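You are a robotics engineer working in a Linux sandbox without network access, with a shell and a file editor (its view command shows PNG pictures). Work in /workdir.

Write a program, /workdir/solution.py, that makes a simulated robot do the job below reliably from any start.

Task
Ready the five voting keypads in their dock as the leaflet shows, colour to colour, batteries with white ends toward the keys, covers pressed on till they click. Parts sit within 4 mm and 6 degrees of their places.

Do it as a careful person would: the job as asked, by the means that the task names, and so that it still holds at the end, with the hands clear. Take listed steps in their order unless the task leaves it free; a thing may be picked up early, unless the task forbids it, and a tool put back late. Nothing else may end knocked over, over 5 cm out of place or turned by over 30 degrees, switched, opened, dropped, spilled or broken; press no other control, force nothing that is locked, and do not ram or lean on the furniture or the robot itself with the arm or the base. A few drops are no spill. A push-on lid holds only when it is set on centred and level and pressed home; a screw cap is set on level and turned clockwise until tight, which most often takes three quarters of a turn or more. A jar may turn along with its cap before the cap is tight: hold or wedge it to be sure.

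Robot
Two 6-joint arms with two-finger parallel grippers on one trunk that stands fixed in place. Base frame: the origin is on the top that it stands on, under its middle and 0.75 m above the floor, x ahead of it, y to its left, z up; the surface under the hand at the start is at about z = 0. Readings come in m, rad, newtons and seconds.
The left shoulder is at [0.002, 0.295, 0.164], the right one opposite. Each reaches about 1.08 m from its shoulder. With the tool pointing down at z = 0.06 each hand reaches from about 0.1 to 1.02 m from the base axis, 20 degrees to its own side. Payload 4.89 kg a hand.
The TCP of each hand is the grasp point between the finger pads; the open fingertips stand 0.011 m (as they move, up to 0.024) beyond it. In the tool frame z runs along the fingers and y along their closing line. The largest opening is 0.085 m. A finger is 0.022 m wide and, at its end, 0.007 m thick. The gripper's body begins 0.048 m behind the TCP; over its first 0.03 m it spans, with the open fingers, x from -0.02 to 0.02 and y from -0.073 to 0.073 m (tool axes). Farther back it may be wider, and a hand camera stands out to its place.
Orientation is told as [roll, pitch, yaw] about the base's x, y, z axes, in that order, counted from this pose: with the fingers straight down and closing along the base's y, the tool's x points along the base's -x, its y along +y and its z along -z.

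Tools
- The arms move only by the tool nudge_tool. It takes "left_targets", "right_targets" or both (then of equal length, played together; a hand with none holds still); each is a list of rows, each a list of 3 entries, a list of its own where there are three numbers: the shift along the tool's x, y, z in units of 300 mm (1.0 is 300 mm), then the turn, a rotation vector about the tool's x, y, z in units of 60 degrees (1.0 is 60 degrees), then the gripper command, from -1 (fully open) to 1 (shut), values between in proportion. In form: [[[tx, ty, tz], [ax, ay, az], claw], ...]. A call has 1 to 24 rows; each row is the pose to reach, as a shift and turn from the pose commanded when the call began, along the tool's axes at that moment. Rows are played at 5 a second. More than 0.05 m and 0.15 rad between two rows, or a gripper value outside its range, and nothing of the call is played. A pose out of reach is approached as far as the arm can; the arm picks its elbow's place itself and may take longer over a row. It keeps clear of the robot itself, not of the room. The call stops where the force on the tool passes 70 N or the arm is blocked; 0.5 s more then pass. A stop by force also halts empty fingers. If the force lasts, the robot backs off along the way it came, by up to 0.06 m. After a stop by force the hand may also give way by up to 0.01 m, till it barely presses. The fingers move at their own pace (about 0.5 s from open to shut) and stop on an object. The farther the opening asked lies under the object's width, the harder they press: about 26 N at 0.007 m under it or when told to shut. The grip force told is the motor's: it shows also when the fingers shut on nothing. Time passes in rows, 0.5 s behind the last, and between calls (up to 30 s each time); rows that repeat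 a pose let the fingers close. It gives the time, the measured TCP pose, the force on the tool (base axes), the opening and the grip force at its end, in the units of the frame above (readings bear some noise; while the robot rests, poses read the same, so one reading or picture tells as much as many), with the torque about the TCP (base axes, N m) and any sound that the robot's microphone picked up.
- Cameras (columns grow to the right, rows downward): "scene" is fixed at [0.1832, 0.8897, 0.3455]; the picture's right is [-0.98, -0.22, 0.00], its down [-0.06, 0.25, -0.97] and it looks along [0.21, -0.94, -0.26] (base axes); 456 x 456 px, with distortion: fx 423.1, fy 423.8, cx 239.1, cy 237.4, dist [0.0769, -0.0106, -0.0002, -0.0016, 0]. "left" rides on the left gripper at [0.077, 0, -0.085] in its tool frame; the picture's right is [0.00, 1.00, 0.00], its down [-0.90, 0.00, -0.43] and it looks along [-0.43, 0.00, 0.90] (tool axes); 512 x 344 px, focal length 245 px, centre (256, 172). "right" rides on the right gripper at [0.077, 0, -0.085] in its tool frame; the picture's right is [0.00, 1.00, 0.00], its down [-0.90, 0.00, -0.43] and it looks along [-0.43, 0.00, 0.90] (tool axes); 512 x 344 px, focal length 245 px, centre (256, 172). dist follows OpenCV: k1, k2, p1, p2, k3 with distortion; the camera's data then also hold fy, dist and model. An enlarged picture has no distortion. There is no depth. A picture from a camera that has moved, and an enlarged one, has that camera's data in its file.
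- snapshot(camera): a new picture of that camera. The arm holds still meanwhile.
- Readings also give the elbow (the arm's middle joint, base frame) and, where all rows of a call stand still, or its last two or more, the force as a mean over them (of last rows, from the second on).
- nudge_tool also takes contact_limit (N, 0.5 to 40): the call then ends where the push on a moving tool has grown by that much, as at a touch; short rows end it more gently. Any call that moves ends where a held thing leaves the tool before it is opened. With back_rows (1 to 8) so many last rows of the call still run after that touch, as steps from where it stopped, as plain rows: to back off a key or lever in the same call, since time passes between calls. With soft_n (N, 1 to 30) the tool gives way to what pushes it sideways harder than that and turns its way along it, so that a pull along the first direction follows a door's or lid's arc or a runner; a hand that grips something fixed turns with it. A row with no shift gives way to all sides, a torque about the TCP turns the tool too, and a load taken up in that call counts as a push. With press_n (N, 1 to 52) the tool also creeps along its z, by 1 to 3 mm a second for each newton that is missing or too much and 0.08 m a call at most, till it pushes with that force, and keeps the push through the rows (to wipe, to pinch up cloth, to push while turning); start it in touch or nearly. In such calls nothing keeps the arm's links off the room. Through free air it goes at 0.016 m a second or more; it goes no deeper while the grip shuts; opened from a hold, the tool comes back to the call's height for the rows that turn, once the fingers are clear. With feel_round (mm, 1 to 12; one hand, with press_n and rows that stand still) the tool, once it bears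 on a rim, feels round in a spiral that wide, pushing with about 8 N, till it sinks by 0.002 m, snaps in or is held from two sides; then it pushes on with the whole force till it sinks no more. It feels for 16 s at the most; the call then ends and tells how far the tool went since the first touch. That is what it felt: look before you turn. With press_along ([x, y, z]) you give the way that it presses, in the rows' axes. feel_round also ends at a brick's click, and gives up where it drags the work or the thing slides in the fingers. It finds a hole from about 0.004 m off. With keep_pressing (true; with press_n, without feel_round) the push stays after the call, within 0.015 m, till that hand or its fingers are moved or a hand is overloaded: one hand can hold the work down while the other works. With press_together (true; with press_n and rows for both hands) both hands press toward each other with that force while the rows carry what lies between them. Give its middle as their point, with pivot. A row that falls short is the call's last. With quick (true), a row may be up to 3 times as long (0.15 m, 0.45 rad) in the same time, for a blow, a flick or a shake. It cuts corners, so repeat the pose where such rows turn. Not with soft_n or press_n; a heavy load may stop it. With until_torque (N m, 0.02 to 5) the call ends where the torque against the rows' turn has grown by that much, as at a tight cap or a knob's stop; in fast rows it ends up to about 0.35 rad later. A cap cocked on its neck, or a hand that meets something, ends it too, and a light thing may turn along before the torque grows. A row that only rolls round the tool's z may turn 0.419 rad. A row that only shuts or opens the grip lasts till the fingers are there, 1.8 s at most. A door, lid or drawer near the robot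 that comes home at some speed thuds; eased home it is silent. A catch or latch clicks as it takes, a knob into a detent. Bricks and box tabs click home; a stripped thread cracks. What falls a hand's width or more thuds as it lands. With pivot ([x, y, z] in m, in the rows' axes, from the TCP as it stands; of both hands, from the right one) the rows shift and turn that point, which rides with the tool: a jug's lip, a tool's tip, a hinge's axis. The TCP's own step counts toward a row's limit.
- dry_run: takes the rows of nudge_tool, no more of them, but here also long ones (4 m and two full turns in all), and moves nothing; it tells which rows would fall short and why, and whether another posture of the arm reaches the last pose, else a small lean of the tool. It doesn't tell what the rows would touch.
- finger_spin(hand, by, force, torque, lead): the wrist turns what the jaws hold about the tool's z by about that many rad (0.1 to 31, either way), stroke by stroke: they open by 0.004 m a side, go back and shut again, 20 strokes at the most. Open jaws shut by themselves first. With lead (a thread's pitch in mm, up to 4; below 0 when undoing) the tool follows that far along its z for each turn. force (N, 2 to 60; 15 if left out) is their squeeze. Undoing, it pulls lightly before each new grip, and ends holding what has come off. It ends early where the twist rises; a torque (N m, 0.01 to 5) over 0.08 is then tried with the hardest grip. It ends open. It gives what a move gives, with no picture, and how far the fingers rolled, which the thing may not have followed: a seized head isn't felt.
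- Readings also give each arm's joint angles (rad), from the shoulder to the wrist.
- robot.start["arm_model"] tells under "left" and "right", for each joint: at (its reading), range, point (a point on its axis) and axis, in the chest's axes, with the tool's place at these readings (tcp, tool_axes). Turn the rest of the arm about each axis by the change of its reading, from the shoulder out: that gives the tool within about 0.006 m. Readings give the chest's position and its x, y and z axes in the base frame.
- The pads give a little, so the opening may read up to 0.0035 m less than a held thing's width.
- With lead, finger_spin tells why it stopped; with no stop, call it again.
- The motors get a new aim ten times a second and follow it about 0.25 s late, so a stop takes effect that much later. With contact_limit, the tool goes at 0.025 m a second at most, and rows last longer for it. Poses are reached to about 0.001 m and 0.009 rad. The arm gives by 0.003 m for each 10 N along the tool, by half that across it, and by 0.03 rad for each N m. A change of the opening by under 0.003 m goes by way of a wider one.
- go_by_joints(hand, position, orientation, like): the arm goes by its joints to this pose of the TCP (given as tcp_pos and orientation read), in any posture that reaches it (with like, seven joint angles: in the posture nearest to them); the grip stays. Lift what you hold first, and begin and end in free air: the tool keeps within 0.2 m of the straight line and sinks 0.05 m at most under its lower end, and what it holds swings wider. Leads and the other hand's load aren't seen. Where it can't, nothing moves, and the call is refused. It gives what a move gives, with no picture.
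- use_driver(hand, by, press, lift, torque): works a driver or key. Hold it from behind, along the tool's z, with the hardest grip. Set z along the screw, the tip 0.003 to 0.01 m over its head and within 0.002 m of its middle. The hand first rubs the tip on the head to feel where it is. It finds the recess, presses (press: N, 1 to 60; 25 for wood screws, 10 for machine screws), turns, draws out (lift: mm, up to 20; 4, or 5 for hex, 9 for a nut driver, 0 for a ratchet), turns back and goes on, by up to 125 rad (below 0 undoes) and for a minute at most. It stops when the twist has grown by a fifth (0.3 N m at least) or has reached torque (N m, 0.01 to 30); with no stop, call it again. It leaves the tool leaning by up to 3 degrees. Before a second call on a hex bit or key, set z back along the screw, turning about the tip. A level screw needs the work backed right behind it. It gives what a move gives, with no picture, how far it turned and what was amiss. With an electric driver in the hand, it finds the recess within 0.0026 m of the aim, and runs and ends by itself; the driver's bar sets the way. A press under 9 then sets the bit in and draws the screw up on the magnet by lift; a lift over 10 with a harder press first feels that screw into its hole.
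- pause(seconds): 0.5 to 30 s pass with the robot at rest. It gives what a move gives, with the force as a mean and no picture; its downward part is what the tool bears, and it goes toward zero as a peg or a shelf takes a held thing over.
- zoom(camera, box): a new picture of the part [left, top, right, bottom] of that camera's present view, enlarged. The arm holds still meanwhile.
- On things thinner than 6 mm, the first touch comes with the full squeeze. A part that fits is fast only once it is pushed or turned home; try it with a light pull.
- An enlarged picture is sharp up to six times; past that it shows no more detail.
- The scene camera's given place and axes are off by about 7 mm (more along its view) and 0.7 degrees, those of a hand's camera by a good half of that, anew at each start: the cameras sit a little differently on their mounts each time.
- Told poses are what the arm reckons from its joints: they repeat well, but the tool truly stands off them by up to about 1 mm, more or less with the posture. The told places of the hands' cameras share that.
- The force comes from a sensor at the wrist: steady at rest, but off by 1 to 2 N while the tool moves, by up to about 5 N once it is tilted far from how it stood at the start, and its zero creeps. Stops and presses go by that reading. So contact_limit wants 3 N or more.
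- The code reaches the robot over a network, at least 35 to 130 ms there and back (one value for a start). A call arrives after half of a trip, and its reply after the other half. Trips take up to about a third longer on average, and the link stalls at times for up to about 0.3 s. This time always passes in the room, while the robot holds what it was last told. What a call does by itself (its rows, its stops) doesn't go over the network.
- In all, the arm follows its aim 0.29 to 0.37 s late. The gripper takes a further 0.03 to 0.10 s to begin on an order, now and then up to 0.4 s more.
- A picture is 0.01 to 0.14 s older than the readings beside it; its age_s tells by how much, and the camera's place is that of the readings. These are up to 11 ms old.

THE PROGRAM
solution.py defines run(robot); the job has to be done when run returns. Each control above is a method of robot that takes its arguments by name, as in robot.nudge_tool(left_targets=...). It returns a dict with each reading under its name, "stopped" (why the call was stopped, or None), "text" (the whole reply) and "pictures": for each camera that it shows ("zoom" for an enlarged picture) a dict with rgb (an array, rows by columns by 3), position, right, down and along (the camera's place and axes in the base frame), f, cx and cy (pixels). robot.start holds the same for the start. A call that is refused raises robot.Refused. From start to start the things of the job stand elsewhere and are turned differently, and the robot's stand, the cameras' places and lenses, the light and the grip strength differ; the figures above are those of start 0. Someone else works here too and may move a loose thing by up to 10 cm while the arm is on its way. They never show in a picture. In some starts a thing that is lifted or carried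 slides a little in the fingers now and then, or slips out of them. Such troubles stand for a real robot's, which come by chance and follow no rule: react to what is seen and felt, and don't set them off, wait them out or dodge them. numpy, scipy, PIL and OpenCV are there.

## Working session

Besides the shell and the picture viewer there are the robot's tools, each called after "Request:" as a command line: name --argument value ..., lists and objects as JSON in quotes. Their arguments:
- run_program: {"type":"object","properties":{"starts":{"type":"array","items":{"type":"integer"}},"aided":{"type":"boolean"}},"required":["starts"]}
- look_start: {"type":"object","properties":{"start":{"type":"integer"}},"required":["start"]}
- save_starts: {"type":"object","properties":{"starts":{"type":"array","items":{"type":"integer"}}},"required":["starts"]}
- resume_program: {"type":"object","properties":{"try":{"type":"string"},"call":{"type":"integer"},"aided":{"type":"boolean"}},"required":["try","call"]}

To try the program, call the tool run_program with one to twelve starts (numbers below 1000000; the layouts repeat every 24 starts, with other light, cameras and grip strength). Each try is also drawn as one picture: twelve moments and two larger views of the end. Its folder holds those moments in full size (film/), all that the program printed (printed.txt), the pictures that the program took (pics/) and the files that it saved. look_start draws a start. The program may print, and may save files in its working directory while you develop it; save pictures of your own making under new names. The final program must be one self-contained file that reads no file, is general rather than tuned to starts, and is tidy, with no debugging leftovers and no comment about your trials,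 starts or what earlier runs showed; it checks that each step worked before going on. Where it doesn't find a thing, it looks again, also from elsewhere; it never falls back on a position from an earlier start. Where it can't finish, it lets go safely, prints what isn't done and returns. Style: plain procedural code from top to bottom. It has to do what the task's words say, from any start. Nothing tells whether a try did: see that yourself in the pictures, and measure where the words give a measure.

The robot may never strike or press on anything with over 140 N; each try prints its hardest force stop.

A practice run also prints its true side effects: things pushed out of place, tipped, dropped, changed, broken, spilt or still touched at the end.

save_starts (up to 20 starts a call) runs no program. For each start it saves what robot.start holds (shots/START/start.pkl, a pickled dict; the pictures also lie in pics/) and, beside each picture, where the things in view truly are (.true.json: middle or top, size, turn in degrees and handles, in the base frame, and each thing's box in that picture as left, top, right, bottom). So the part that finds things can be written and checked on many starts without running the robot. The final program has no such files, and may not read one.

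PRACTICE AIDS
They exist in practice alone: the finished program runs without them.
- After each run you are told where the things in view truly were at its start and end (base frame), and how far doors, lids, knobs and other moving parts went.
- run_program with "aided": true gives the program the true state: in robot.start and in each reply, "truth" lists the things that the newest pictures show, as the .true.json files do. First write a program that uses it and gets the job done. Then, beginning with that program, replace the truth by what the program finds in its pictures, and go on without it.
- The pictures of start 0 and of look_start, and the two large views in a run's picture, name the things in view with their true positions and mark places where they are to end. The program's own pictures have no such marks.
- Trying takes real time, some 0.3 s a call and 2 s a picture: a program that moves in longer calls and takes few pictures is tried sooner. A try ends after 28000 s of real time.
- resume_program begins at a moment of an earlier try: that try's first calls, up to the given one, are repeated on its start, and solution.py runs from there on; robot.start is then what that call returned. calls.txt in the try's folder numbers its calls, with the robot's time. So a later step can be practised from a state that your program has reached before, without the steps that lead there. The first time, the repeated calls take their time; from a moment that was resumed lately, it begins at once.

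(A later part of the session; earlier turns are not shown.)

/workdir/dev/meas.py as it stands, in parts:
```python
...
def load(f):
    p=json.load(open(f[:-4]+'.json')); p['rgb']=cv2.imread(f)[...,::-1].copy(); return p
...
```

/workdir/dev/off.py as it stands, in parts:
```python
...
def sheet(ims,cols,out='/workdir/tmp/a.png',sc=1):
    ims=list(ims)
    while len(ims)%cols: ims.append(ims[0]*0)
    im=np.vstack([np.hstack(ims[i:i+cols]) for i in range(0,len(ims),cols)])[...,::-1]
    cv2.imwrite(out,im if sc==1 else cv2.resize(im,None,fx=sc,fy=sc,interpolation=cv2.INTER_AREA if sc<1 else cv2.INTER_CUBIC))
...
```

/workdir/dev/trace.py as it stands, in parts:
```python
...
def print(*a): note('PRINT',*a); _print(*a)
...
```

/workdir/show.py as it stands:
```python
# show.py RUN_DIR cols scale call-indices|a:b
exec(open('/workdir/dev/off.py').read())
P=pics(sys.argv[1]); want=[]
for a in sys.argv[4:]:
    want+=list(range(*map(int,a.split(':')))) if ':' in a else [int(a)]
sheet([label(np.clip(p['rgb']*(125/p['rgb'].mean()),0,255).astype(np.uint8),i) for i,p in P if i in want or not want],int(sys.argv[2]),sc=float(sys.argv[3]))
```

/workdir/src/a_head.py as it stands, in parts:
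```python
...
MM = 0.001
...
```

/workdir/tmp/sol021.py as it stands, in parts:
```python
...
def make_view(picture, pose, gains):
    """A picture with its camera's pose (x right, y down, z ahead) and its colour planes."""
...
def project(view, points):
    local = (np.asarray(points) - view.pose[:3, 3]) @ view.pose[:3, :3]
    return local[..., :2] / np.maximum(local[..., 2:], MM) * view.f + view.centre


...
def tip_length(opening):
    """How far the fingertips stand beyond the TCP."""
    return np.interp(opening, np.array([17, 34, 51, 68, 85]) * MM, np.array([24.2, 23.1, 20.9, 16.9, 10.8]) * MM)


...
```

View /workdir/tmp/a.png

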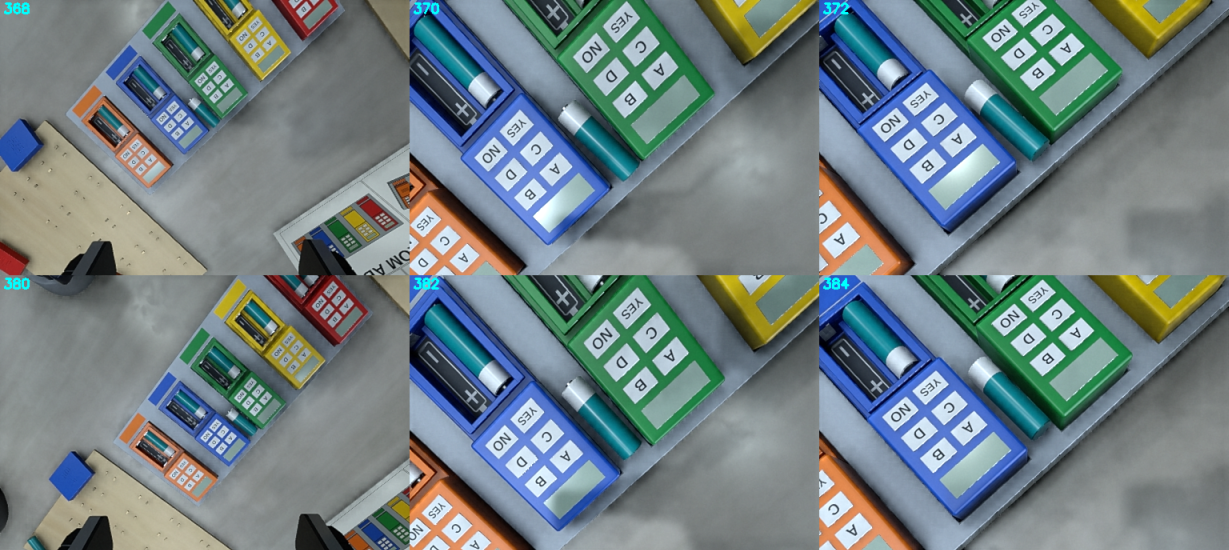

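```bash
cd /workdir; cat > tmp/f1.py <<'EOF'
exec(open('/workdir/dev/off.py').read())
w=pickle.load(open('tmp/w144.pkl','rb'))
st,L=pickle.load(open('runs/021_start144/log.pkl','rb'))
ims=[]
for arm in w['arms']:
    i,(n,k,r)=[(i,e) for i,e in enumerate(L) if e[0]=='snapshot' and e[1]['camera']==arm.name][-1 if arm.name=='left' else 2]
    p=r['pictures'][arm.name]; op=[e[2][arm.name+'_grip_width'] for e in L[:i] if e[0]=='nudge_tool'][-1]; print(i,op)
    v=make_view(p,arm.mount,1)
    ys=np.arange(-80,80,0.25)*MM; zs=np.arange(25,-55,-0.25)*MM
    Y,Z=np.meshgrid(ys,zs)
    px=project(v,np.stack([np.full(Y.shape,0.011),Y,Z],-1)).astype(np.float32)
    im=cv2.remap(p['rgb'],px,None,cv2.INTER_CUBIC); im=(255*(im/255.)**0.5).astype(np.uint8)
    for s in(-1,1):
        for out,up in ((0, 0), (7, 0), (7.5, 14), (10, 26), (24, 42)):
            cv2.circle(im,(int((s*(op/2/MM+out)+80)*4),int((25-(tip_length(op)/MM-up))*4)),2,(255,0,0),-1)
    ims.append(im)
sheet(ims,1,sc=2)
EOF
python3 tmp/f1.py
```

```text
43 0.0852
20 0.0852
```

View /workdir/tmp/a.png

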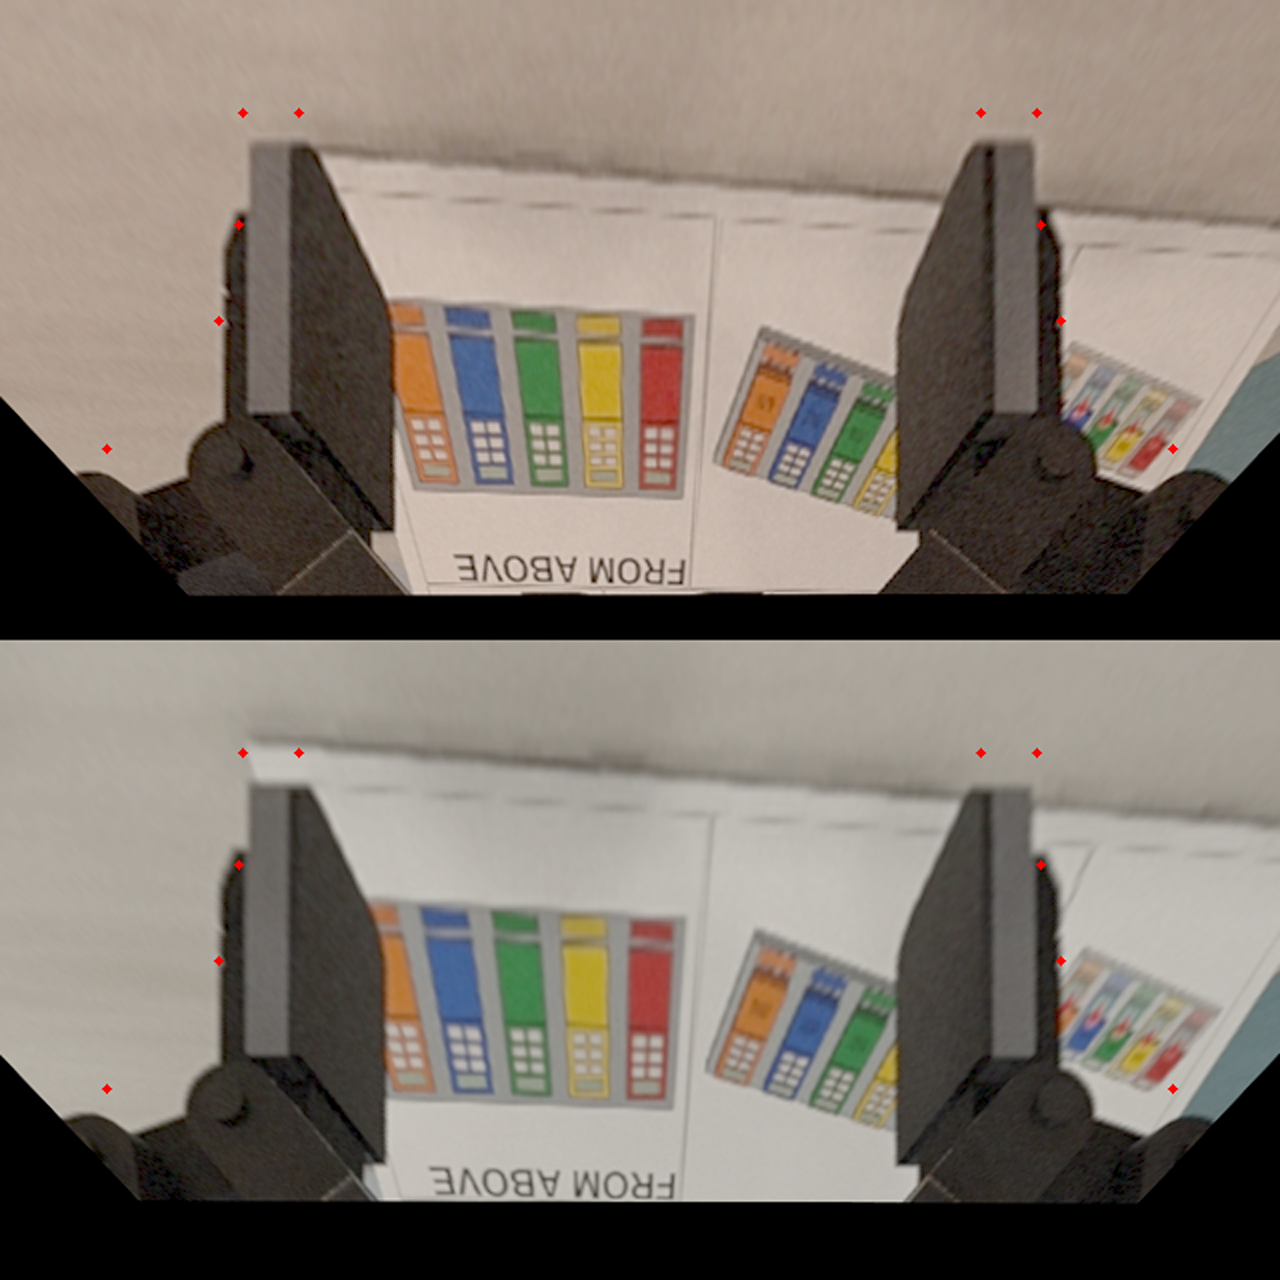

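```bash
cd /workdir; cat > dev/profile.py <<'EOF'
import pickle
def run(robot):
    out=[]
    for yaw in (1.57,0.22+1.57,0.22):
        r=robot.go_by_joints(hand='left',position=[0.26,0.56,0.26],orientation=[0,0,yaw])
        for claw in (1,-0.45):
            r=robot.nudge_tool(left_targets=[[[0,0,0],[0,0,0],claw]]*6)
            p=robot.snapshot(camera='scene')['pictures']['scene']
            d=np.array(r['left_tcp_pos'])-p['position']; u=p['cx']+p['f']*(d@p['right'])/(d@p['along']); v=p['cy']+p['f']*(d@p['down'])/(d@p['along'])
            z=robot.zoom(camera='scene',box=[int(u-70),int(v-95),int(u+70),int(v+45)])['pictures']['zoom']
            out.append((r['left_tcp_pos'],r['left_orientation'],r['left_grip_width'],z))
    pickle.dump(out,open('prof.pkl','wb'))
EOF
(echo "import numpy as np"; cat dev/profile.py) > solution.py
```

```text
(no output)
```

Request:
resume_program --try "022_start172" --call 1

```text
start 172: the program crashed; ended at 7 s after 4 calls; force stops 0; side effects: none; picture: runs/023_start172/film.png
truly, at the start (base frame, m): keypad dock middle [0.34, 0.07, 0.009], turned -90.0 degrees; voting keypad middle [0.48, 0.365, 0.021], turned -90.0 degrees; voting keypad middle [0.164, 0.196, 0.013], turned 82.0 degrees; voting keypad middle [0.519, 0.21, 0.013], turned 23.0 degrees; voting keypad middle [0.336, 0.365, 0.021], turned -90.0 degrees; voting keypad middle [0.408, 0.365, 0.021], turned -90.0 degrees; battery middle [0.531, -0.448, 0.007], turned 34.0 degrees; battery middle [0.181, 0.091, 0.007], turned 180.0 degrees; battery middle [0.651, -0.3, 0.007], turned 55.0 degrees; battery middle [0.311, -0.299, 0.015], turned -81.0 degrees; battery cover middle [0.599, -0.215, 0.011], turned -67.0 degrees; battery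 middle [0.573, -0.305, 0.015], turned -39.0 degrees; battery middle [0.156, -0.037, 0.007], turned -14.0 degrees; battery cover middle [0.531, -0.084, 0.005], turned 28.0 degrees; battery middle [0.639, -0.381, 0.007], turned 50.0 degrees; battery middle [0.486, -0.017, 0.007], turned -8.0 degrees
truly, at the end (base frame, m): keypad dock middle [0.34, 0.07, 0.009], turned -90.0 degrees; voting keypad middle [0.48, 0.365, 0.021], turned -90.0 degrees; voting keypad middle [0.519, 0.21, 0.013], turned 23.0 degrees; voting keypad middle [0.336, 0.365, 0.021], turned -90.0 degrees; voting keypad middle [0.408, 0.365, 0.021], turned -90.0 degrees; battery middle [0.531, -0.448, 0.007], turned 34.0 degrees; battery cover middle [0.419, -0.465, 0.005], turned 176.0 degrees; battery middle [0.651, -0.3, 0.007], turned 55.0 degrees; battery middle [0.311, -0.299, 0.015], turned -81.0 degrees; battery cover middle [0.599, -0.215, 0.011], turned -67.0 degrees; battery middle [0.573, -0.305, 0.015], turned -39.0 degrees; battery cover middle [0.531, -0.084, 0.005], turned 28.0 degrees; battery middle [0.639, -0.381, 0.007], turned 50.0 degrees; battery middle [0.486, -0.017, 0.007], turned -8.0 degrees; battery middle [0.477, -0.305, 0.015], turned 157.0 degrees; battery middle [0.235, -0.413, 0.007], turned 55.0 degrees
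Traceback (most recent call last):
  File "solution.py", line 11, in run
    z=robot.zoom(camera='scene',box=[int(u-70),int(v-95),int(u+70),int(v+45)])['pictures']['zoom']
      ~~~~~~~~~~^^^^^^^^^^^^^^^^^^^^^^^^^^^^^^^^^^^^^^^^^^^^^^^^^^^^^^^^^^^^^^
Refused: 492 is not a number from 0 to 456
```

```bash
cd /workdir; python3 - <<'EOF'
import pickle,numpy as np
s,L=pickle.load(open('runs/022_start172/log.pkl','rb')); p=s['pictures']['scene']; print({k:v for k,v in p.items() if k!='rgb'})
EOF
cat > dev/profile.py <<'EOF'
import pickle
def run(robot):
    out=[]
    p=robot.snapshot(camera='scene')['pictures']['scene']
    spot=np.array(p['position'])+0.36*np.array(p['along']); spot[2]=max(spot[2],0.15)
    b=np.arctan2(p['along'][1],p['along'][0]); b=(b+np.pi/2)%np.pi-np.pi/2
    for yaw in (b,b+1.57 if b<0 else b-1.57):
        r=robot.go_by_joints(hand='left',position=spot.tolist(),orientation=[0,0,yaw])
        for claw in (1,-0.45):
            r=robot.nudge_tool(left_targets=[[[0,0,0],[0,0,0],claw]]*6)
            d=np.array(r['left_tcp_pos'])-p['position']; u=p['cx']+p['f']*(d@p['right'])/(d@p['along']); v=p['cy']+p['f']*(d@p['down'])/(d@p['along'])
            z=robot.zoom(camera='scene',box=[int(u-70),int(v-95),int(u+70),int(v+45)])['pictures']['zoom']
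            out.append((r['left_tcp_pos'],r['left_orientation'],r['left_grip_width'],z))
    pickle.dump(out,open('prof.pkl','wb'))
EOF
(echo "import numpy as np"; cat dev/profile.py) > solution.py
```

```text
{'position': array([0.0922, 0.7016, 0.749 ]), 'right': array([-0.8918, -0.4525,  0.    ]), 'down': array([-0.3285,  0.6473, -0.6878]), 'along': array([ 0.3112, -0.6133, -0.7259]), 'f': 546.6, 'cx': 239.1, 'cy': 237.4, 'fy': 547.6, 'dist': array([ 0.0769, -0.0106, -0.0002, -0.0016,  0.    ]), 'model': 'radial', 'age_s': 0.118}
```

Request:
resume_program --try "022_start172" --call 1

```text
start 172: the program ran to its end; ended at 19 s after 11 calls; force stops 0; side effects: none; picture: runs/024_start172/film.png
truly, at the start (base frame, m): keypad dock middle [0.34, 0.07, 0.009], turned -90.0 degrees; voting keypad middle [0.48, 0.365, 0.021], turned -90.0 degrees; voting keypad middle [0.164, 0.196, 0.013], turned 82.0 degrees; voting keypad middle [0.519, 0.21, 0.013], turned 23.0 degrees; voting keypad middle [0.336, 0.365, 0.021], turned -90.0 degrees; voting keypad middle [0.408, 0.365, 0.021], turned -90.0 degrees; battery middle [0.531, -0.448, 0.007], turned 34.0 degrees; battery middle [0.181, 0.091, 0.007], turned 180.0 degrees; battery middle [0.651, -0.3, 0.007], turned 55.0 degrees; battery middle [0.311, -0.299, 0.015], turned -81.0 degrees; battery cover middle [0.599, -0.215, 0.011], turned -67.0 degrees; battery middle [0.573, -0.305, 0.015], turned -39.0 degrees; battery middle [0.156, -0.037, 0.007], turned -14.0 degrees; battery cover middle [0.531, -0.084, 0.005], turned 28.0 degrees; battery middle [0.639, -0.381, 0.007], turned 50.0 degrees; battery middle [0.486, -0.017, 0.007], turned -8.0 degrees
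truly, at the end (base frame, m): keypad dock middle [0.34, 0.07, 0.009], turned -90.0 degrees; voting keypad middle [0.48, 0.365, 0.021], turned -90.0 degrees; voting keypad middle [0.164, 0.196, 0.013], turned 82.0 degrees; voting keypad middle [0.519, 0.21, 0.013], turned 23.0 degrees; voting keypad middle [0.336, 0.365, 0.021], turned -90.0 degrees; voting keypad middle [0.408, 0.365, 0.021], turned -90.0 degrees; battery middle [0.531, -0.448, 0.007], turned 34.0 degrees; battery middle [0.181, 0.091, 0.007], turned 180.0 degrees; battery cover middle [0.419, -0.465, 0.005], turned 176.0 degrees; battery middle [0.651, -0.3, 0.007], turned 55.0 degrees; battery cover middle [0.599, -0.215, 0.011], turned -67.0 degrees; battery middle [0.573, -0.305, 0.015], turned -39.0 degrees; battery middle [0.156, -0.037, 0.007], turned -14.0 degrees; battery cover middle [0.531, -0.084, 0.005], turned 28.0 degrees; battery middle [0.639, -0.381, 0.007], turned 50.0 degrees; battery middle [0.486, -0.017, 0.007], turned -8.0 degrees
```

```bash
cd /workdir; cat > tmp/f2.py <<'EOF'
exec(open('/workdir/dev/off.py').read())
o=pickle.load(open('runs/024_start172/prof.pkl','rb'))
print([(np.round(a,3),np.round(b,2),c,z['rgb'].shape,z['f']) for a,b,c,z in o])
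sheet([(255*(z['rgb']/255.)**0.5).astype(np.uint8) for *_,z in o],2,sc=1.2)
EOF
python3 tmp/f2.py
```

```text
[(array([0.204, 0.481, 0.487]), array([-0. ,  0. , -1.1]), 0.0, (456, 456, 3), 1783.5), (array([0.204, 0.481, 0.487]), array([-0. ,  0. , -1.1]), 0.0616, (456, 456, 3), 1783.5), (array([0.204, 0.481, 0.487]), array([ 0.  , -0.  ,  0.47]), 0.0, (456, 456, 3), 1783.5), (array([0.204, 0.481, 0.487]), array([ 0.  , -0.  ,  0.47]), 0.0616, (456, 456, 3), 1783.5)]
```

View /workdir/tmp/a.png

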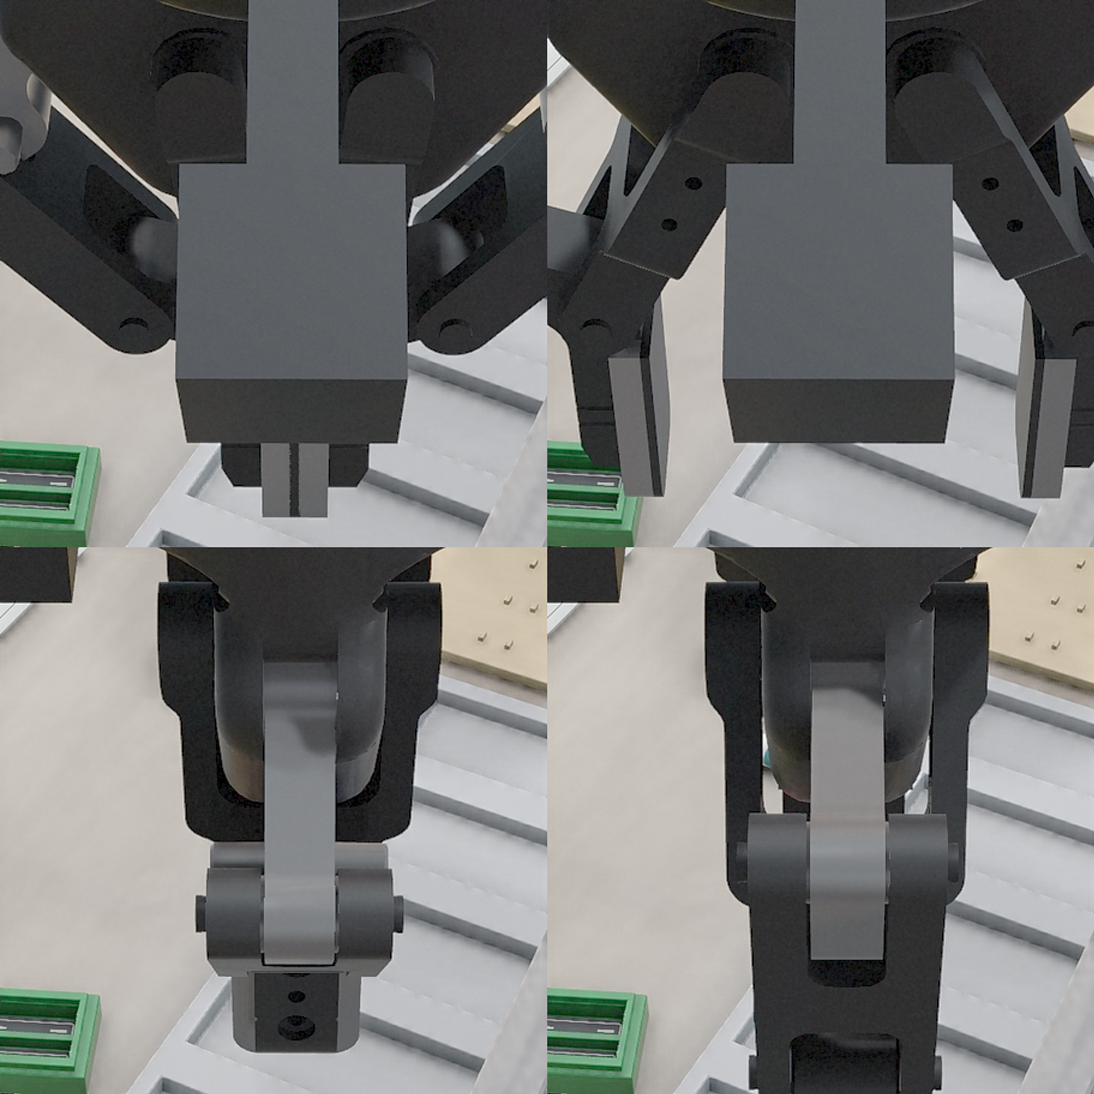

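```bash
cd /workdir; for s in 168 172 189; do echo == $s; grep -B7 -E "not gripped|not where" runs/022_start$s/notes.txt | grep -E "PICK|felt|Setback|SLID|keypad" | sed -E 's/ t=[0-9]+//; s/ +/ /g; s/PRINT //; s/battery -> //' | cut -c1-150; done; grep -E "SLID|FALLEN|SURVEY" runs/022_start168/notes.txt | tail -n 12 | cut -c1-120
```

```text
== 168
[168] keypad [-1.49 0.48 0.65 0.45 0.73 1.39] q 0.95/1
[171] felt [0.4 0.17 0.26] [-0.2 -0.7 -0.3] tipz 28.9 
[175] felt [ 0.69 0.56 -7.4 ] [-0.1 -0.6 0.4] tipz 32.6 touch 
[177] PICK ('yellow', 1) left cost 0.3 room 7.0 direct (141.1 -12.7 -0.0|0.0 -0.0 128.1) grip (0.0 0.0 26.8|180.0 0.0 -0.0)
[183] felt [-0.72 -0.01 -0.73] [-0.4 -0.4 -0.2] tipz 4.0 
[186] Setback: the battery was not gripped.
[558] keypad [-0.67 1.08 0.08 -2.81 2.35 5.07] q 0.97/1
[560] felt [-0.07 0.73 -0.91] [-0.5 -0.3 -1.5] tipz 30.3 
[565] felt [-0.53 -0.52 -6.6 ] [-1. -0.1 -0.9] tipz 31.8 touch 
[567] PICK ('blue', -1) left cost 131.6 room -1.8 FETCH fallen (418.8 -93.5 18.2|-0.2 -3.2 -169.6) grip (0.0 2.5 23.6|180.0 0.0 -90.0)
[572] felt [ -0.11 0.63 -11.57] [-1.3 -0.3 0.4] tipz 35.9 touch 
[574] Setback: the battery was not gripped.
[582] PICK ('blue', -1) left cost 20.9 room 0.5 FETCH fallen (419.5 -91.7 18.1|0.3 2.6 -172.2) grip (0.0 7.8 25.7|-180.0 -14.3 -90.0)
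[587] felt [ 0.11 0.33 -9.35] [-1.7 -1.2 0.3] tipz 34.6 touch 
[589] Setback: the battery was not gripped.
== 172
[124] PICK yellow keypad -> ('yellow', 0) left cost 4.1 room 7.0 direct (166.8 195.8 0.0|0.0 -0.0 82.0) grip (22.0 0.0 33.0|180.0 0.0 -0.0)
[126] PICK yellow keypad -> ('yellow', 0) right cost 4.2 room 7.0 direct (166.8 195.8 0.0|0.0 -0.0 82.0) grip (12.0 0.0 33.0|180.0 0.0 180.0)
[135] Setback: the yellow keypad is not where it was.
[428] PICK ('yellow', -1) left cost 17.9 room 1.1 FETCH fallen (378.2 180.2 18.6|-0.1 -0.6 0.8) grip (-0.0 -2.8 27.4|-180.0 14.3 -90.0)
[432] felt [ 0.54 -1.68 -7.94] [3.5 0. 2.7] tipz 34.4 touch 
[434] Setback: the battery was not gripped.
[440] PICK ('yellow', -1) left cost 18.8 room 0.6 FETCH fallen (378.0 180.4 18.4|-0.0 -0.5 1.0) grip (0.0 2.5 23.6|180.0 0.0 -90.0)
[445] felt [ 0.12 0.21 -12.58] [ 1.2 -1.1 2.2] tipz 34.9 touch 
[447] Setback: the battery was not gripped.
[453] PICK ('yellow', -1) left cost 19.5 room 1.0 FETCH fallen (378.0 180.3 18.5|0.1 -0.4 0.8) grip (-0.0 -2.8 27.4|180.0 -14.3 90.0)
[458] felt [ -0.01 -0.06 -10.86] [ 1.3 -0.7 3.4] tipz 36.9 touch 
[460] Setback: the battery was not gripped.
[661] felt [114.17 0.58 0.46] [ 1.8 -1.2 1.3] tipz 21.4 touch 
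[661] SLID (44.7 40.6 18.8|-0.0 0.3 -178.5)
[669] PICK ('orange', -1) left cost 124.4 room -0.4 FETCH fallen (377.4 111.3 17.9|-0.1 -4.3 -177.1) grip (-0.0 -2.8 27.4|-180.0 14.3 -90.0)
[673] felt [ 0.01 0.67 -6.59] [ 1.1 -0.9 1.5] tipz 34.5 touch 
[675] Setback: the battery was not gripped.
[681] PICK ('orange', -1) left cost 123.8 room -0.1 FETCH fallen (377.9 111.3 18.4|-0.1 -2.8 -177.2) grip (0.0 7.8 25.7|-180.0 -14.3 -90.0)
[683] PICK ('orange', -1) left cost 20.0 room 0.2 FETCH fallen (378.4 110.8 18.4|-0.0 -2.3 -177.8) grip (0.0 2.5 23.6|180.0 0.0 -90.0)
[688] felt [-0.42 0.34 -8.89] [ 1.6 -1.5 2.4] tipz 33.4 touch 
[690] Setback: the battery was not gripped.
== 189
[128] felt [-0.64 0.68 0.41] [-0.2 -0.2 0.3] tipz 22.0 
[137] felt [ 0.37 0.37 -4.2 ] [0.5 1.7 0.9] tipz 19.6 touch 
[139] PICK ('red', 1) right cost 0.0 room 7.0 direct (195.1 -147.9 -0.0|-0.0 -0.0 146.8) grip (0.0 0.0 26.8|180.0 0.0 180.0)
[146] felt [ 0.41 -0.32 -0.2 ] [-0.2 0.6 0.2] tipz 3.4 
[149] Setback: the battery was not gripped.
[779] keypad [ 0.03 1.69 -0.72 -3.34 -1.91 -1.03] q 0.97/1
[782] felt [-0.19 -0.04 -1.02] [ 0.7 1.2 -0.1] tipz 30.4 
[787] felt [-0.78 -0.04 -6.1 ] [0.4 0.4 0.4] tipz 31.3 touch 
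[790] PICK ('orange', -1) right cost 17.7 room 0.5 FETCH fallen (193.6 32.4 18.2|0.2 -0.8 86.1) grip (0.0 0.0 23.6|180.0 0.0 -90.0)
[799] felt [ 0.24 -0.49 -10.97] [ 0.6 -0.6 2. ] tipz 32.9 touch 
[801] Setback: the battery was not gripped.
[711]  FALLEN battery teal None q 0.12/60
[716]  FALLEN battery teal None q 0.65/60
[720]  FALLEN battery teal None q 0.63/60
[724]  FALLEN battery teal None q 0.76/60
[728]  FALLEN cover green ('(645.8 -388.3 0.5|0.0 -0.4 10.1)', '1.00') q 1.00/30
[728] SURVEY -0.12
[758]  FALLEN battery teal None q 0.02/60
[764]  FALLEN battery teal None q 0.04/60
[769]  FALLEN battery teal None q 0.84/60
[769] SURVEY 0.12
[802]  FALLEN battery teal None q 0.16/60
[879]  FALLEN battery teal None q 0.10/60
```

```bash
cd /workdir; grep -E "SLID|FALLEN|SURVEY|SPOTS|FORCED" runs/022_start168/notes.txt | awk -F'[][]' '$2>=590' | cut -c1-120 | head -30; python3 show.py runs/022_start168 4 0.6 686:725 760:770
```

```text
[591]  SPOTS battery teal [[ 429.  -91.   20.]
[595]  FALLEN battery teal ('(418.9 -91.9 18.3|0.3 -0.5 -171.3)', '0.76') q 0.76/60
[595]  SPOTS battery teal [[ 505. -113.   20.]
[599]  FALLEN battery teal None q 0.80/60
[603]  FALLEN battery teal None q 0.73/60
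[605]  SPOTS battery teal []
[626] FORCED DROP in dock frame [ -8.46 111.89] 3.0661553801955375
[629]  SPOTS battery teal [[461. -91.  20.]]
[633]  FALLEN battery teal ('(470.6 -88.8 18.3|-0.0 -0.3 1.9)', '0.71') q 0.71/60
[633]  SPOTS battery teal [[ 501. -113.   20.]]
[637]  FALLEN battery teal None q 0.76/60
[639]  SPOTS battery teal []
[645] SLID (-7.5 112.0 18.7|0.0 -0.3 174.7)
[648]  SPOTS battery teal [[527. -81.  20.]
[652]  FALLEN battery teal ('(531.0 -80.8 18.1|0.2 -1.2 6.9)', '0.67') q 0.69/60
[652]  SPOTS battery teal [[ 489.   17.   20.]
[656]  FALLEN battery teal None q 0.65/60
[660]  FALLEN battery teal None q 0.73/60
[662]  SPOTS battery teal []
[680] SURVEY 0
[705]  SPOTS battery teal [[  67.69  -18.3    20.  ]
[711]  FALLEN battery teal None q 0.12/60
[716]  FALLEN battery teal None q 0.65/60
[720]  FALLEN battery teal None q 0.63/60
[724]  FALLEN battery teal None q 0.76/60
[724]  SPOTS cover green [[ 646.14 -388.15   20.  ]
[728]  FALLEN cover green ('(645.8 -388.3 0.5|0.0 -0.4 10.1)', '1.00') q 1.00/30
[728] SURVEY -0.12
[752]  SPOTS battery teal [[  68.34  -17.13   20.  ]
[758]  FALLEN battery teal None q 0.02/60
```

View /workdir/tmp/a.png

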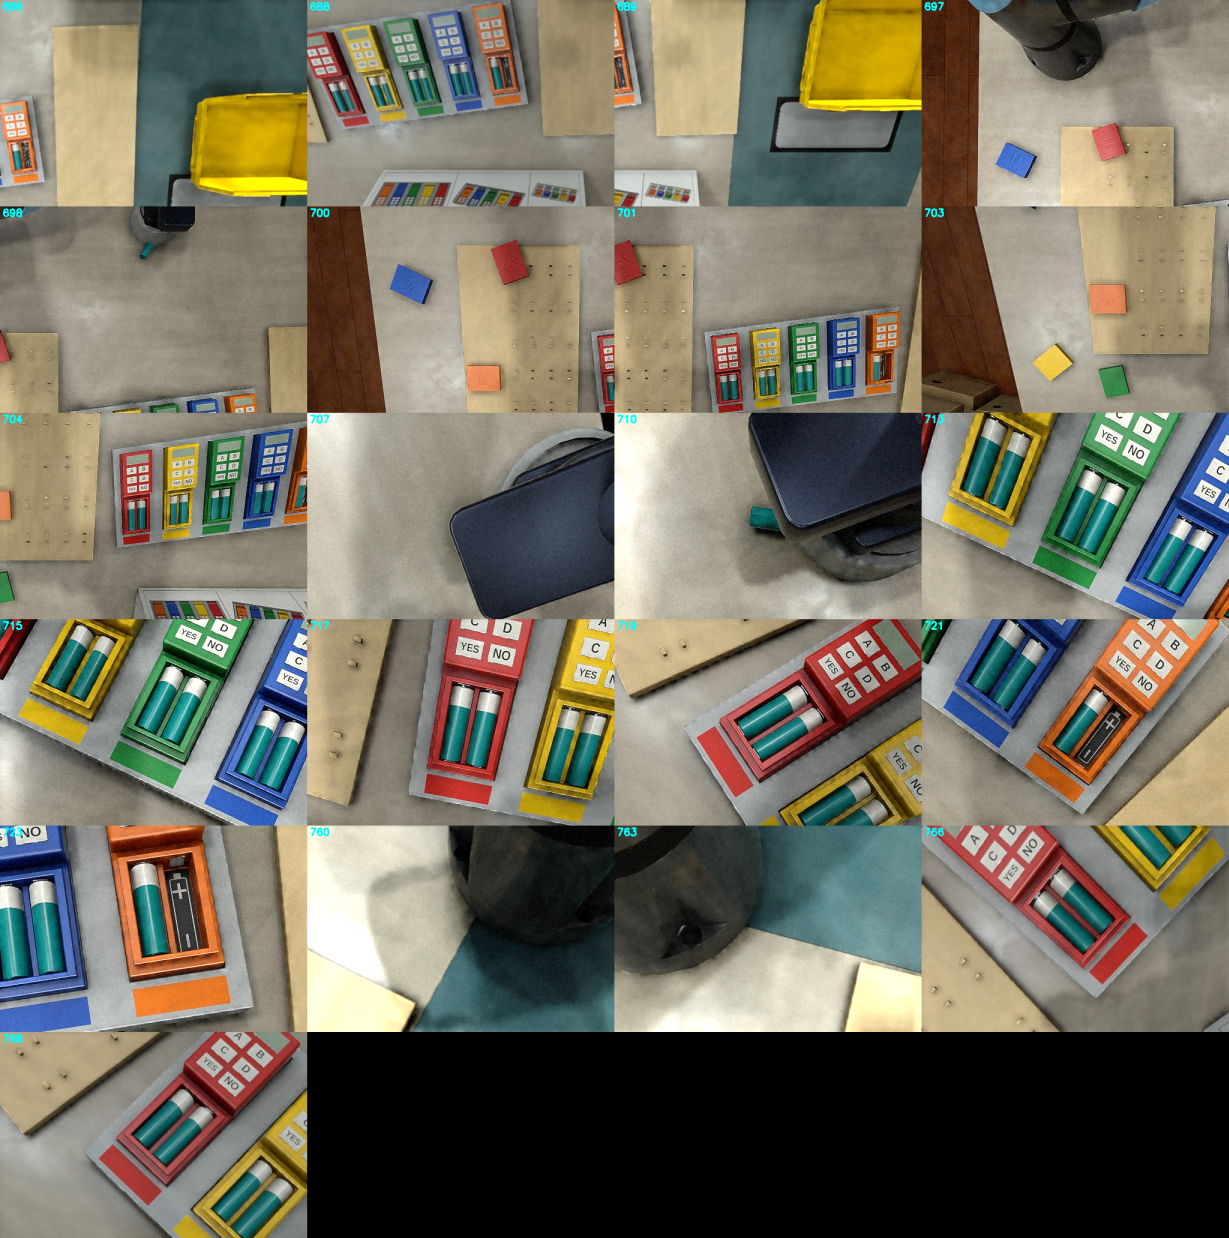

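```bash
cd /workdir; awk -F'[][]' '$2>=176 && $2<=215' runs/022_start168/notes.txt | cut -c1-150; python3 show.py runs/022_start168 3 0.8 177:200 698 ; python3 - <<'EOF'
import pickle,numpy as np
s,L=pickle.load(open('runs/022_start168/log.pkl','rb'))
for i in range(177,188):
    n,k,r=L[i]
    if n=='nudge_tool':
        a='left' if 'left_targets' in k else 'right'
        print(i,a,r['clock'],len(k[a+'_targets']),np.round(r[a+'_tcp_pos'],4),r[a+'_contact_force'],r[a+'_grip_width'],r['stopped'],r.get('heard'))
    else: print(i,n)
EOF
```

```text
[176]    stop/sound: None snap
[176]    press 14 [-0.04  0.43  5.9 ] [-1.8 -0.5 14.1] tipz 26.7 snap
[177] PICK battery -> ('yellow', 1) left cost 0.3 room 7.0 direct  (141.1 -12.7 -0.0|0.0 -0.0 128.1) grip (0.0 0.0 26.8|180.0 0.0 -0.0) t=316
[183]    felt [-0.72 -0.01 -0.73] [-0.4 -0.4 -0.2] tipz 4.0  
[186] PRINT Setback: the battery was not gripped.
[189] REVIEW missing [('battery', 'teal')] dock (445.2 20.1 -0.6|-0.0 0.0 -173.6)
[189]  SPOTS battery teal [[ 67.02 -15.92  20.  ]]
[195]  FALLEN battery teal None q 0.03/60
[198] REVIEW missing [('battery', 'teal')] dock (445.2 20.1 -0.6|-0.0 0.0 -173.6)
[198]  SPOTS battery teal [[ 497. -133.   20.]]
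[202]  FALLEN battery teal None q 0.76/60
[202] PICK battery -> ('yellow', 1) left cost 0.3 room 7.0 direct  (326.4 -377.9 8.0|0.0 -0.0 100.2) grip (0.0 0.0 28.5|180.0 0.0 180.0) t=348
[208]    felt [ 0.6  -0.78 -1.12] [-0.7 -0.5 -0.2] tipz 14.1  
[211]   picked True [ 0.27  0.12 -0.02 -0.    0.33 -8.33] q 1.00/2 w 14.0
[215]   inhand [  0.27  -0.09  -0.32   0.   -37.76  -0.62] q 0.97/1
177 dry_run
178 left 321.0 19 [ 0.141  -0.0142  0.097 ] [-0.5, -0.9, -0.4] 0.028 None None
179 zoom
180 left 322.7 4 [ 0.14   -0.0148  0.0452] [-0.7, -0.3, -0.6] 0.028 None None
181 left 323.8 2 [ 0.1417 -0.0139  0.0451] [-1.2, -0.3, -0.4] 0.028 None None
182 left 325.9 7 [ 0.1415 -0.0138  0.0275] [-0.4, -0.4, -0.2] 0.028 None None
183 left 327.3 2 [ 0.1414 -0.0138  0.0275] [-0.4, -0.6, -0.3] 0.002 None None
184 left 328.6 2 [ 0.1414 -0.0138  0.0274] [-0.8, -0.6, -0.1] 0.028 None None
185 left 329.8 2 [ 0.1413 -0.0135  0.0973] [-0.5, -0.8, -0.6] 0.028 None None
186 dry_run
187 left 332.2 8 [ 0.1722 -0.0658  0.318 ] [-0.8, -0.4, -0.6] 0.0853 None None
```

View /workdir/tmp/a.png

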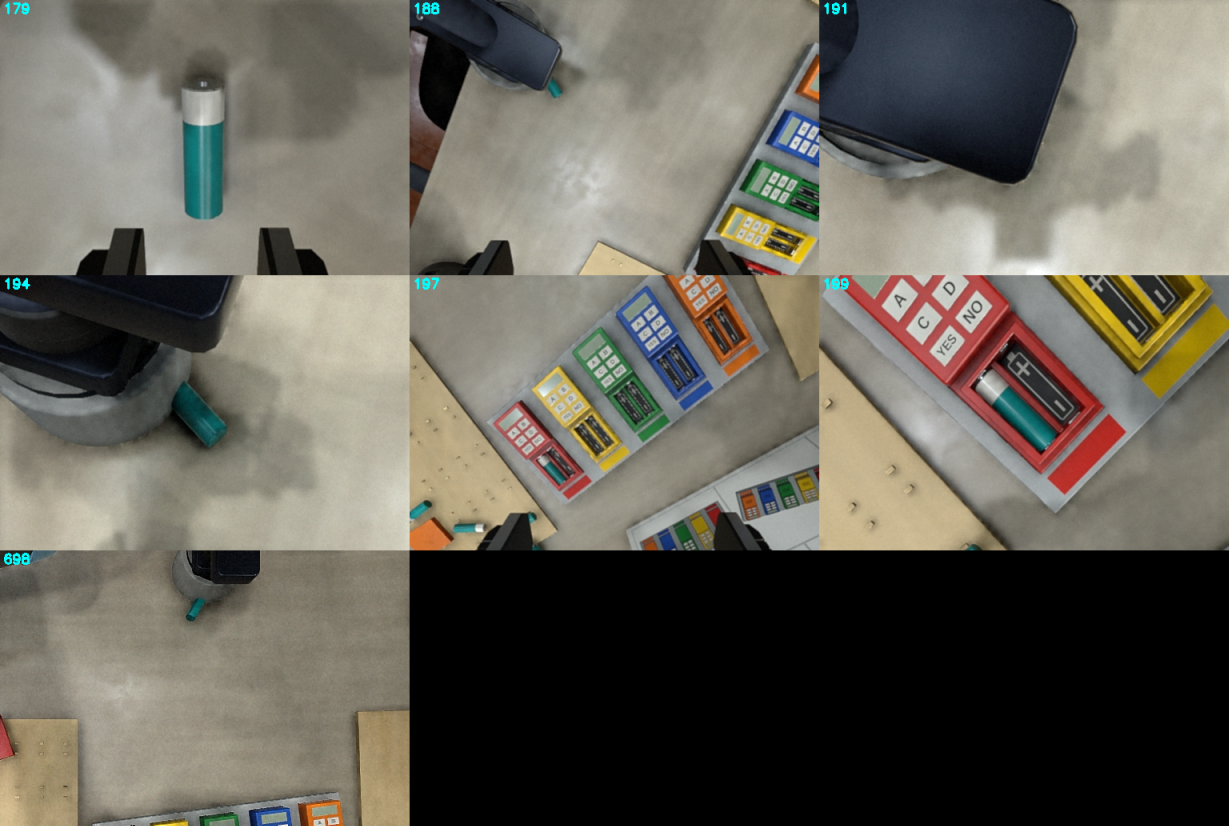

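```bash
cd /workdir && ls src dev && wc -l src/*.py && cat src/a_head.py src/b_geom.py
```

```text
dev:
base0.py
cache.py
drop.py
e1.py
e2.py
e3.py
e4.py
e5.py
e6.py
e7.py
e8.py
ed.py
fits.py
groove.py
logger.py
meas.py
names.py
off.py
profile.py
rep.py
sum.py
t1.py
t2.py
t3.py
t4.py
t5.py
t6.py
t7.py
t8.py
t9.py
trace.py

src:
a_head.py
b_geom.py
c_vision.py
d_arms.py
e_survey.py
f_pick.py
g_place.py
z_run.py
   38 src/a_head.py
   52 src/b_geom.py
  450 src/c_vision.py
  438 src/d_arms.py
  360 src/e_survey.py
  171 src/f_pick.py
  212 src/g_place.py
  120 src/z_run.py
 1841 total
"""Ready five voting keypads in their dock: keypads, then batteries, then covers.

Lengths are in metres, angles in radians, poses are 4 x 4 matrices in the base frame.
A part's frame has its origin under its middle, x along its length and z up; x points
to a keypad's display, to a battery's white end, and from the dock's tags to its far side.
"""
from collections import Counter
from contextlib import suppress
from itertools import product
from types import SimpleNamespace

import cv2
import numpy as np
from scipy.optimize import least_squares, linprog
from scipy.spatial.transform import Rotation

MM = 0.001

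# ---------------------------------------------------------------- the things

COLOURS = ("red", "yellow", "green", "blue", "orange")
# Middle of the hue, its half range (degrees), and the saturations at which blobs are cut out.
HUES = {"red": (-2, 12, (0.6, 0.45, 0.3)), "orange": (22, 11, (0.65, 0.52, 0.4)),
        "yellow": (48, 11, (0.72, 0.58, 0.44)), "green": (136, 26, (0.5, 0.35, 0.22)),
        "blue": (223, 15, (0.6, 0.45, 0.33)), "teal": (182, 12, (0.58, 0.42, 0.3))}
SIZE = {"keypad": np.array([136, 50, 26]) * MM, "cover": np.array([64, 50, 10.3]) * MM,
        "battery": np.array([50, 14, 14]) * MM, "dock": np.array([170, 370, 18]) * MM}
BAY_Y = {colour: (2 - i) * 74 * MM for i, colour in enumerate(COLOURS)}
WALL_Y = np.array([-111, -37, 37, 111]) * MM
TAG_X, BAY_X, BAY_FLOOR = -73.9 * MM, 6.8 * MM, 8 * MM
WELL_X, WELL_FLOOR, SLOT_Y = -34 * MM, 4.5 * MM, 9.4 * MM
SHOULDER_Z, NECK_Z = 15.5 * MM, 19.7 * MM
WHITE_FROM, BATTERY_R = 12.05 * MM, 7 * MM
DOCK_GREY = np.array([0.95, 1, 1.05])
BOARD_Z, BIN_HEIGHT = 8 * MM, 0.15
BOARDS = (((0.354, 0.23), 2.2 * MM), ((0.354, 0.162), 0))  # size, and the height of the pegs on it
PATCH = {"keypad": ((0.136, 0.05), 0), "cover": ((0.064, 0.05), 0),  # size and middle of the coloured part
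         "battery": ((0.037, 0.014), -6.4 * MM)}


# ---------------------------------------------------------------- geometry

def frame(position=(0, 0, 0), turn=(0, 0, 0)):
    """A pose from a position and a rotation vector."""
    pose = np.eye(4)
    pose[:3, :3] = Rotation.from_rotvec(turn).as_matrix()
    pose[:3, 3] = position
    return pose


def level(x, y, z, yaw):
    return frame((x, y, z), (0, 0, yaw))


def carry(pose, points):
    return np.asarray(points) @ pose[:3, :3].T + pose[:3, 3]


def raised(pose, height):
    return frame((0, 0, height)) @ pose


def yaw_of(pose):
    return np.arctan2(pose[1, 0], pose[0, 0])


def turn_of(pose):
    return Rotation.from_matrix(pose[:3, :3]).as_rotvec()


def offset(a, b):
    """Shift and rotation vector that lead from pose a to pose b, in the axes of a."""
    between = np.linalg.inv(a) @ b
    return np.r_[between[:3, 3], turn_of(between)]


def shifted(pose, step):
    return pose @ frame(step[:3], step[3:])


def box_corners(x0, x1, half_y, z0, z1):
    return np.array([(x, y, z) for x in (x0, x1) for y in (-half_y, half_y) for z in (z0, z1)])


def corners(kind):
    length, width, height = SIZE[kind]
    if kind == "keypad":
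        return np.vstack([box_corners(0, length / 2, width / 2, 0, height),
                          box_corners(-length / 2, 0, width / 2, 0, SHOULDER_Z)])
    return box_corners(-length / 2, length / 2, width / 2, 0, height)
```

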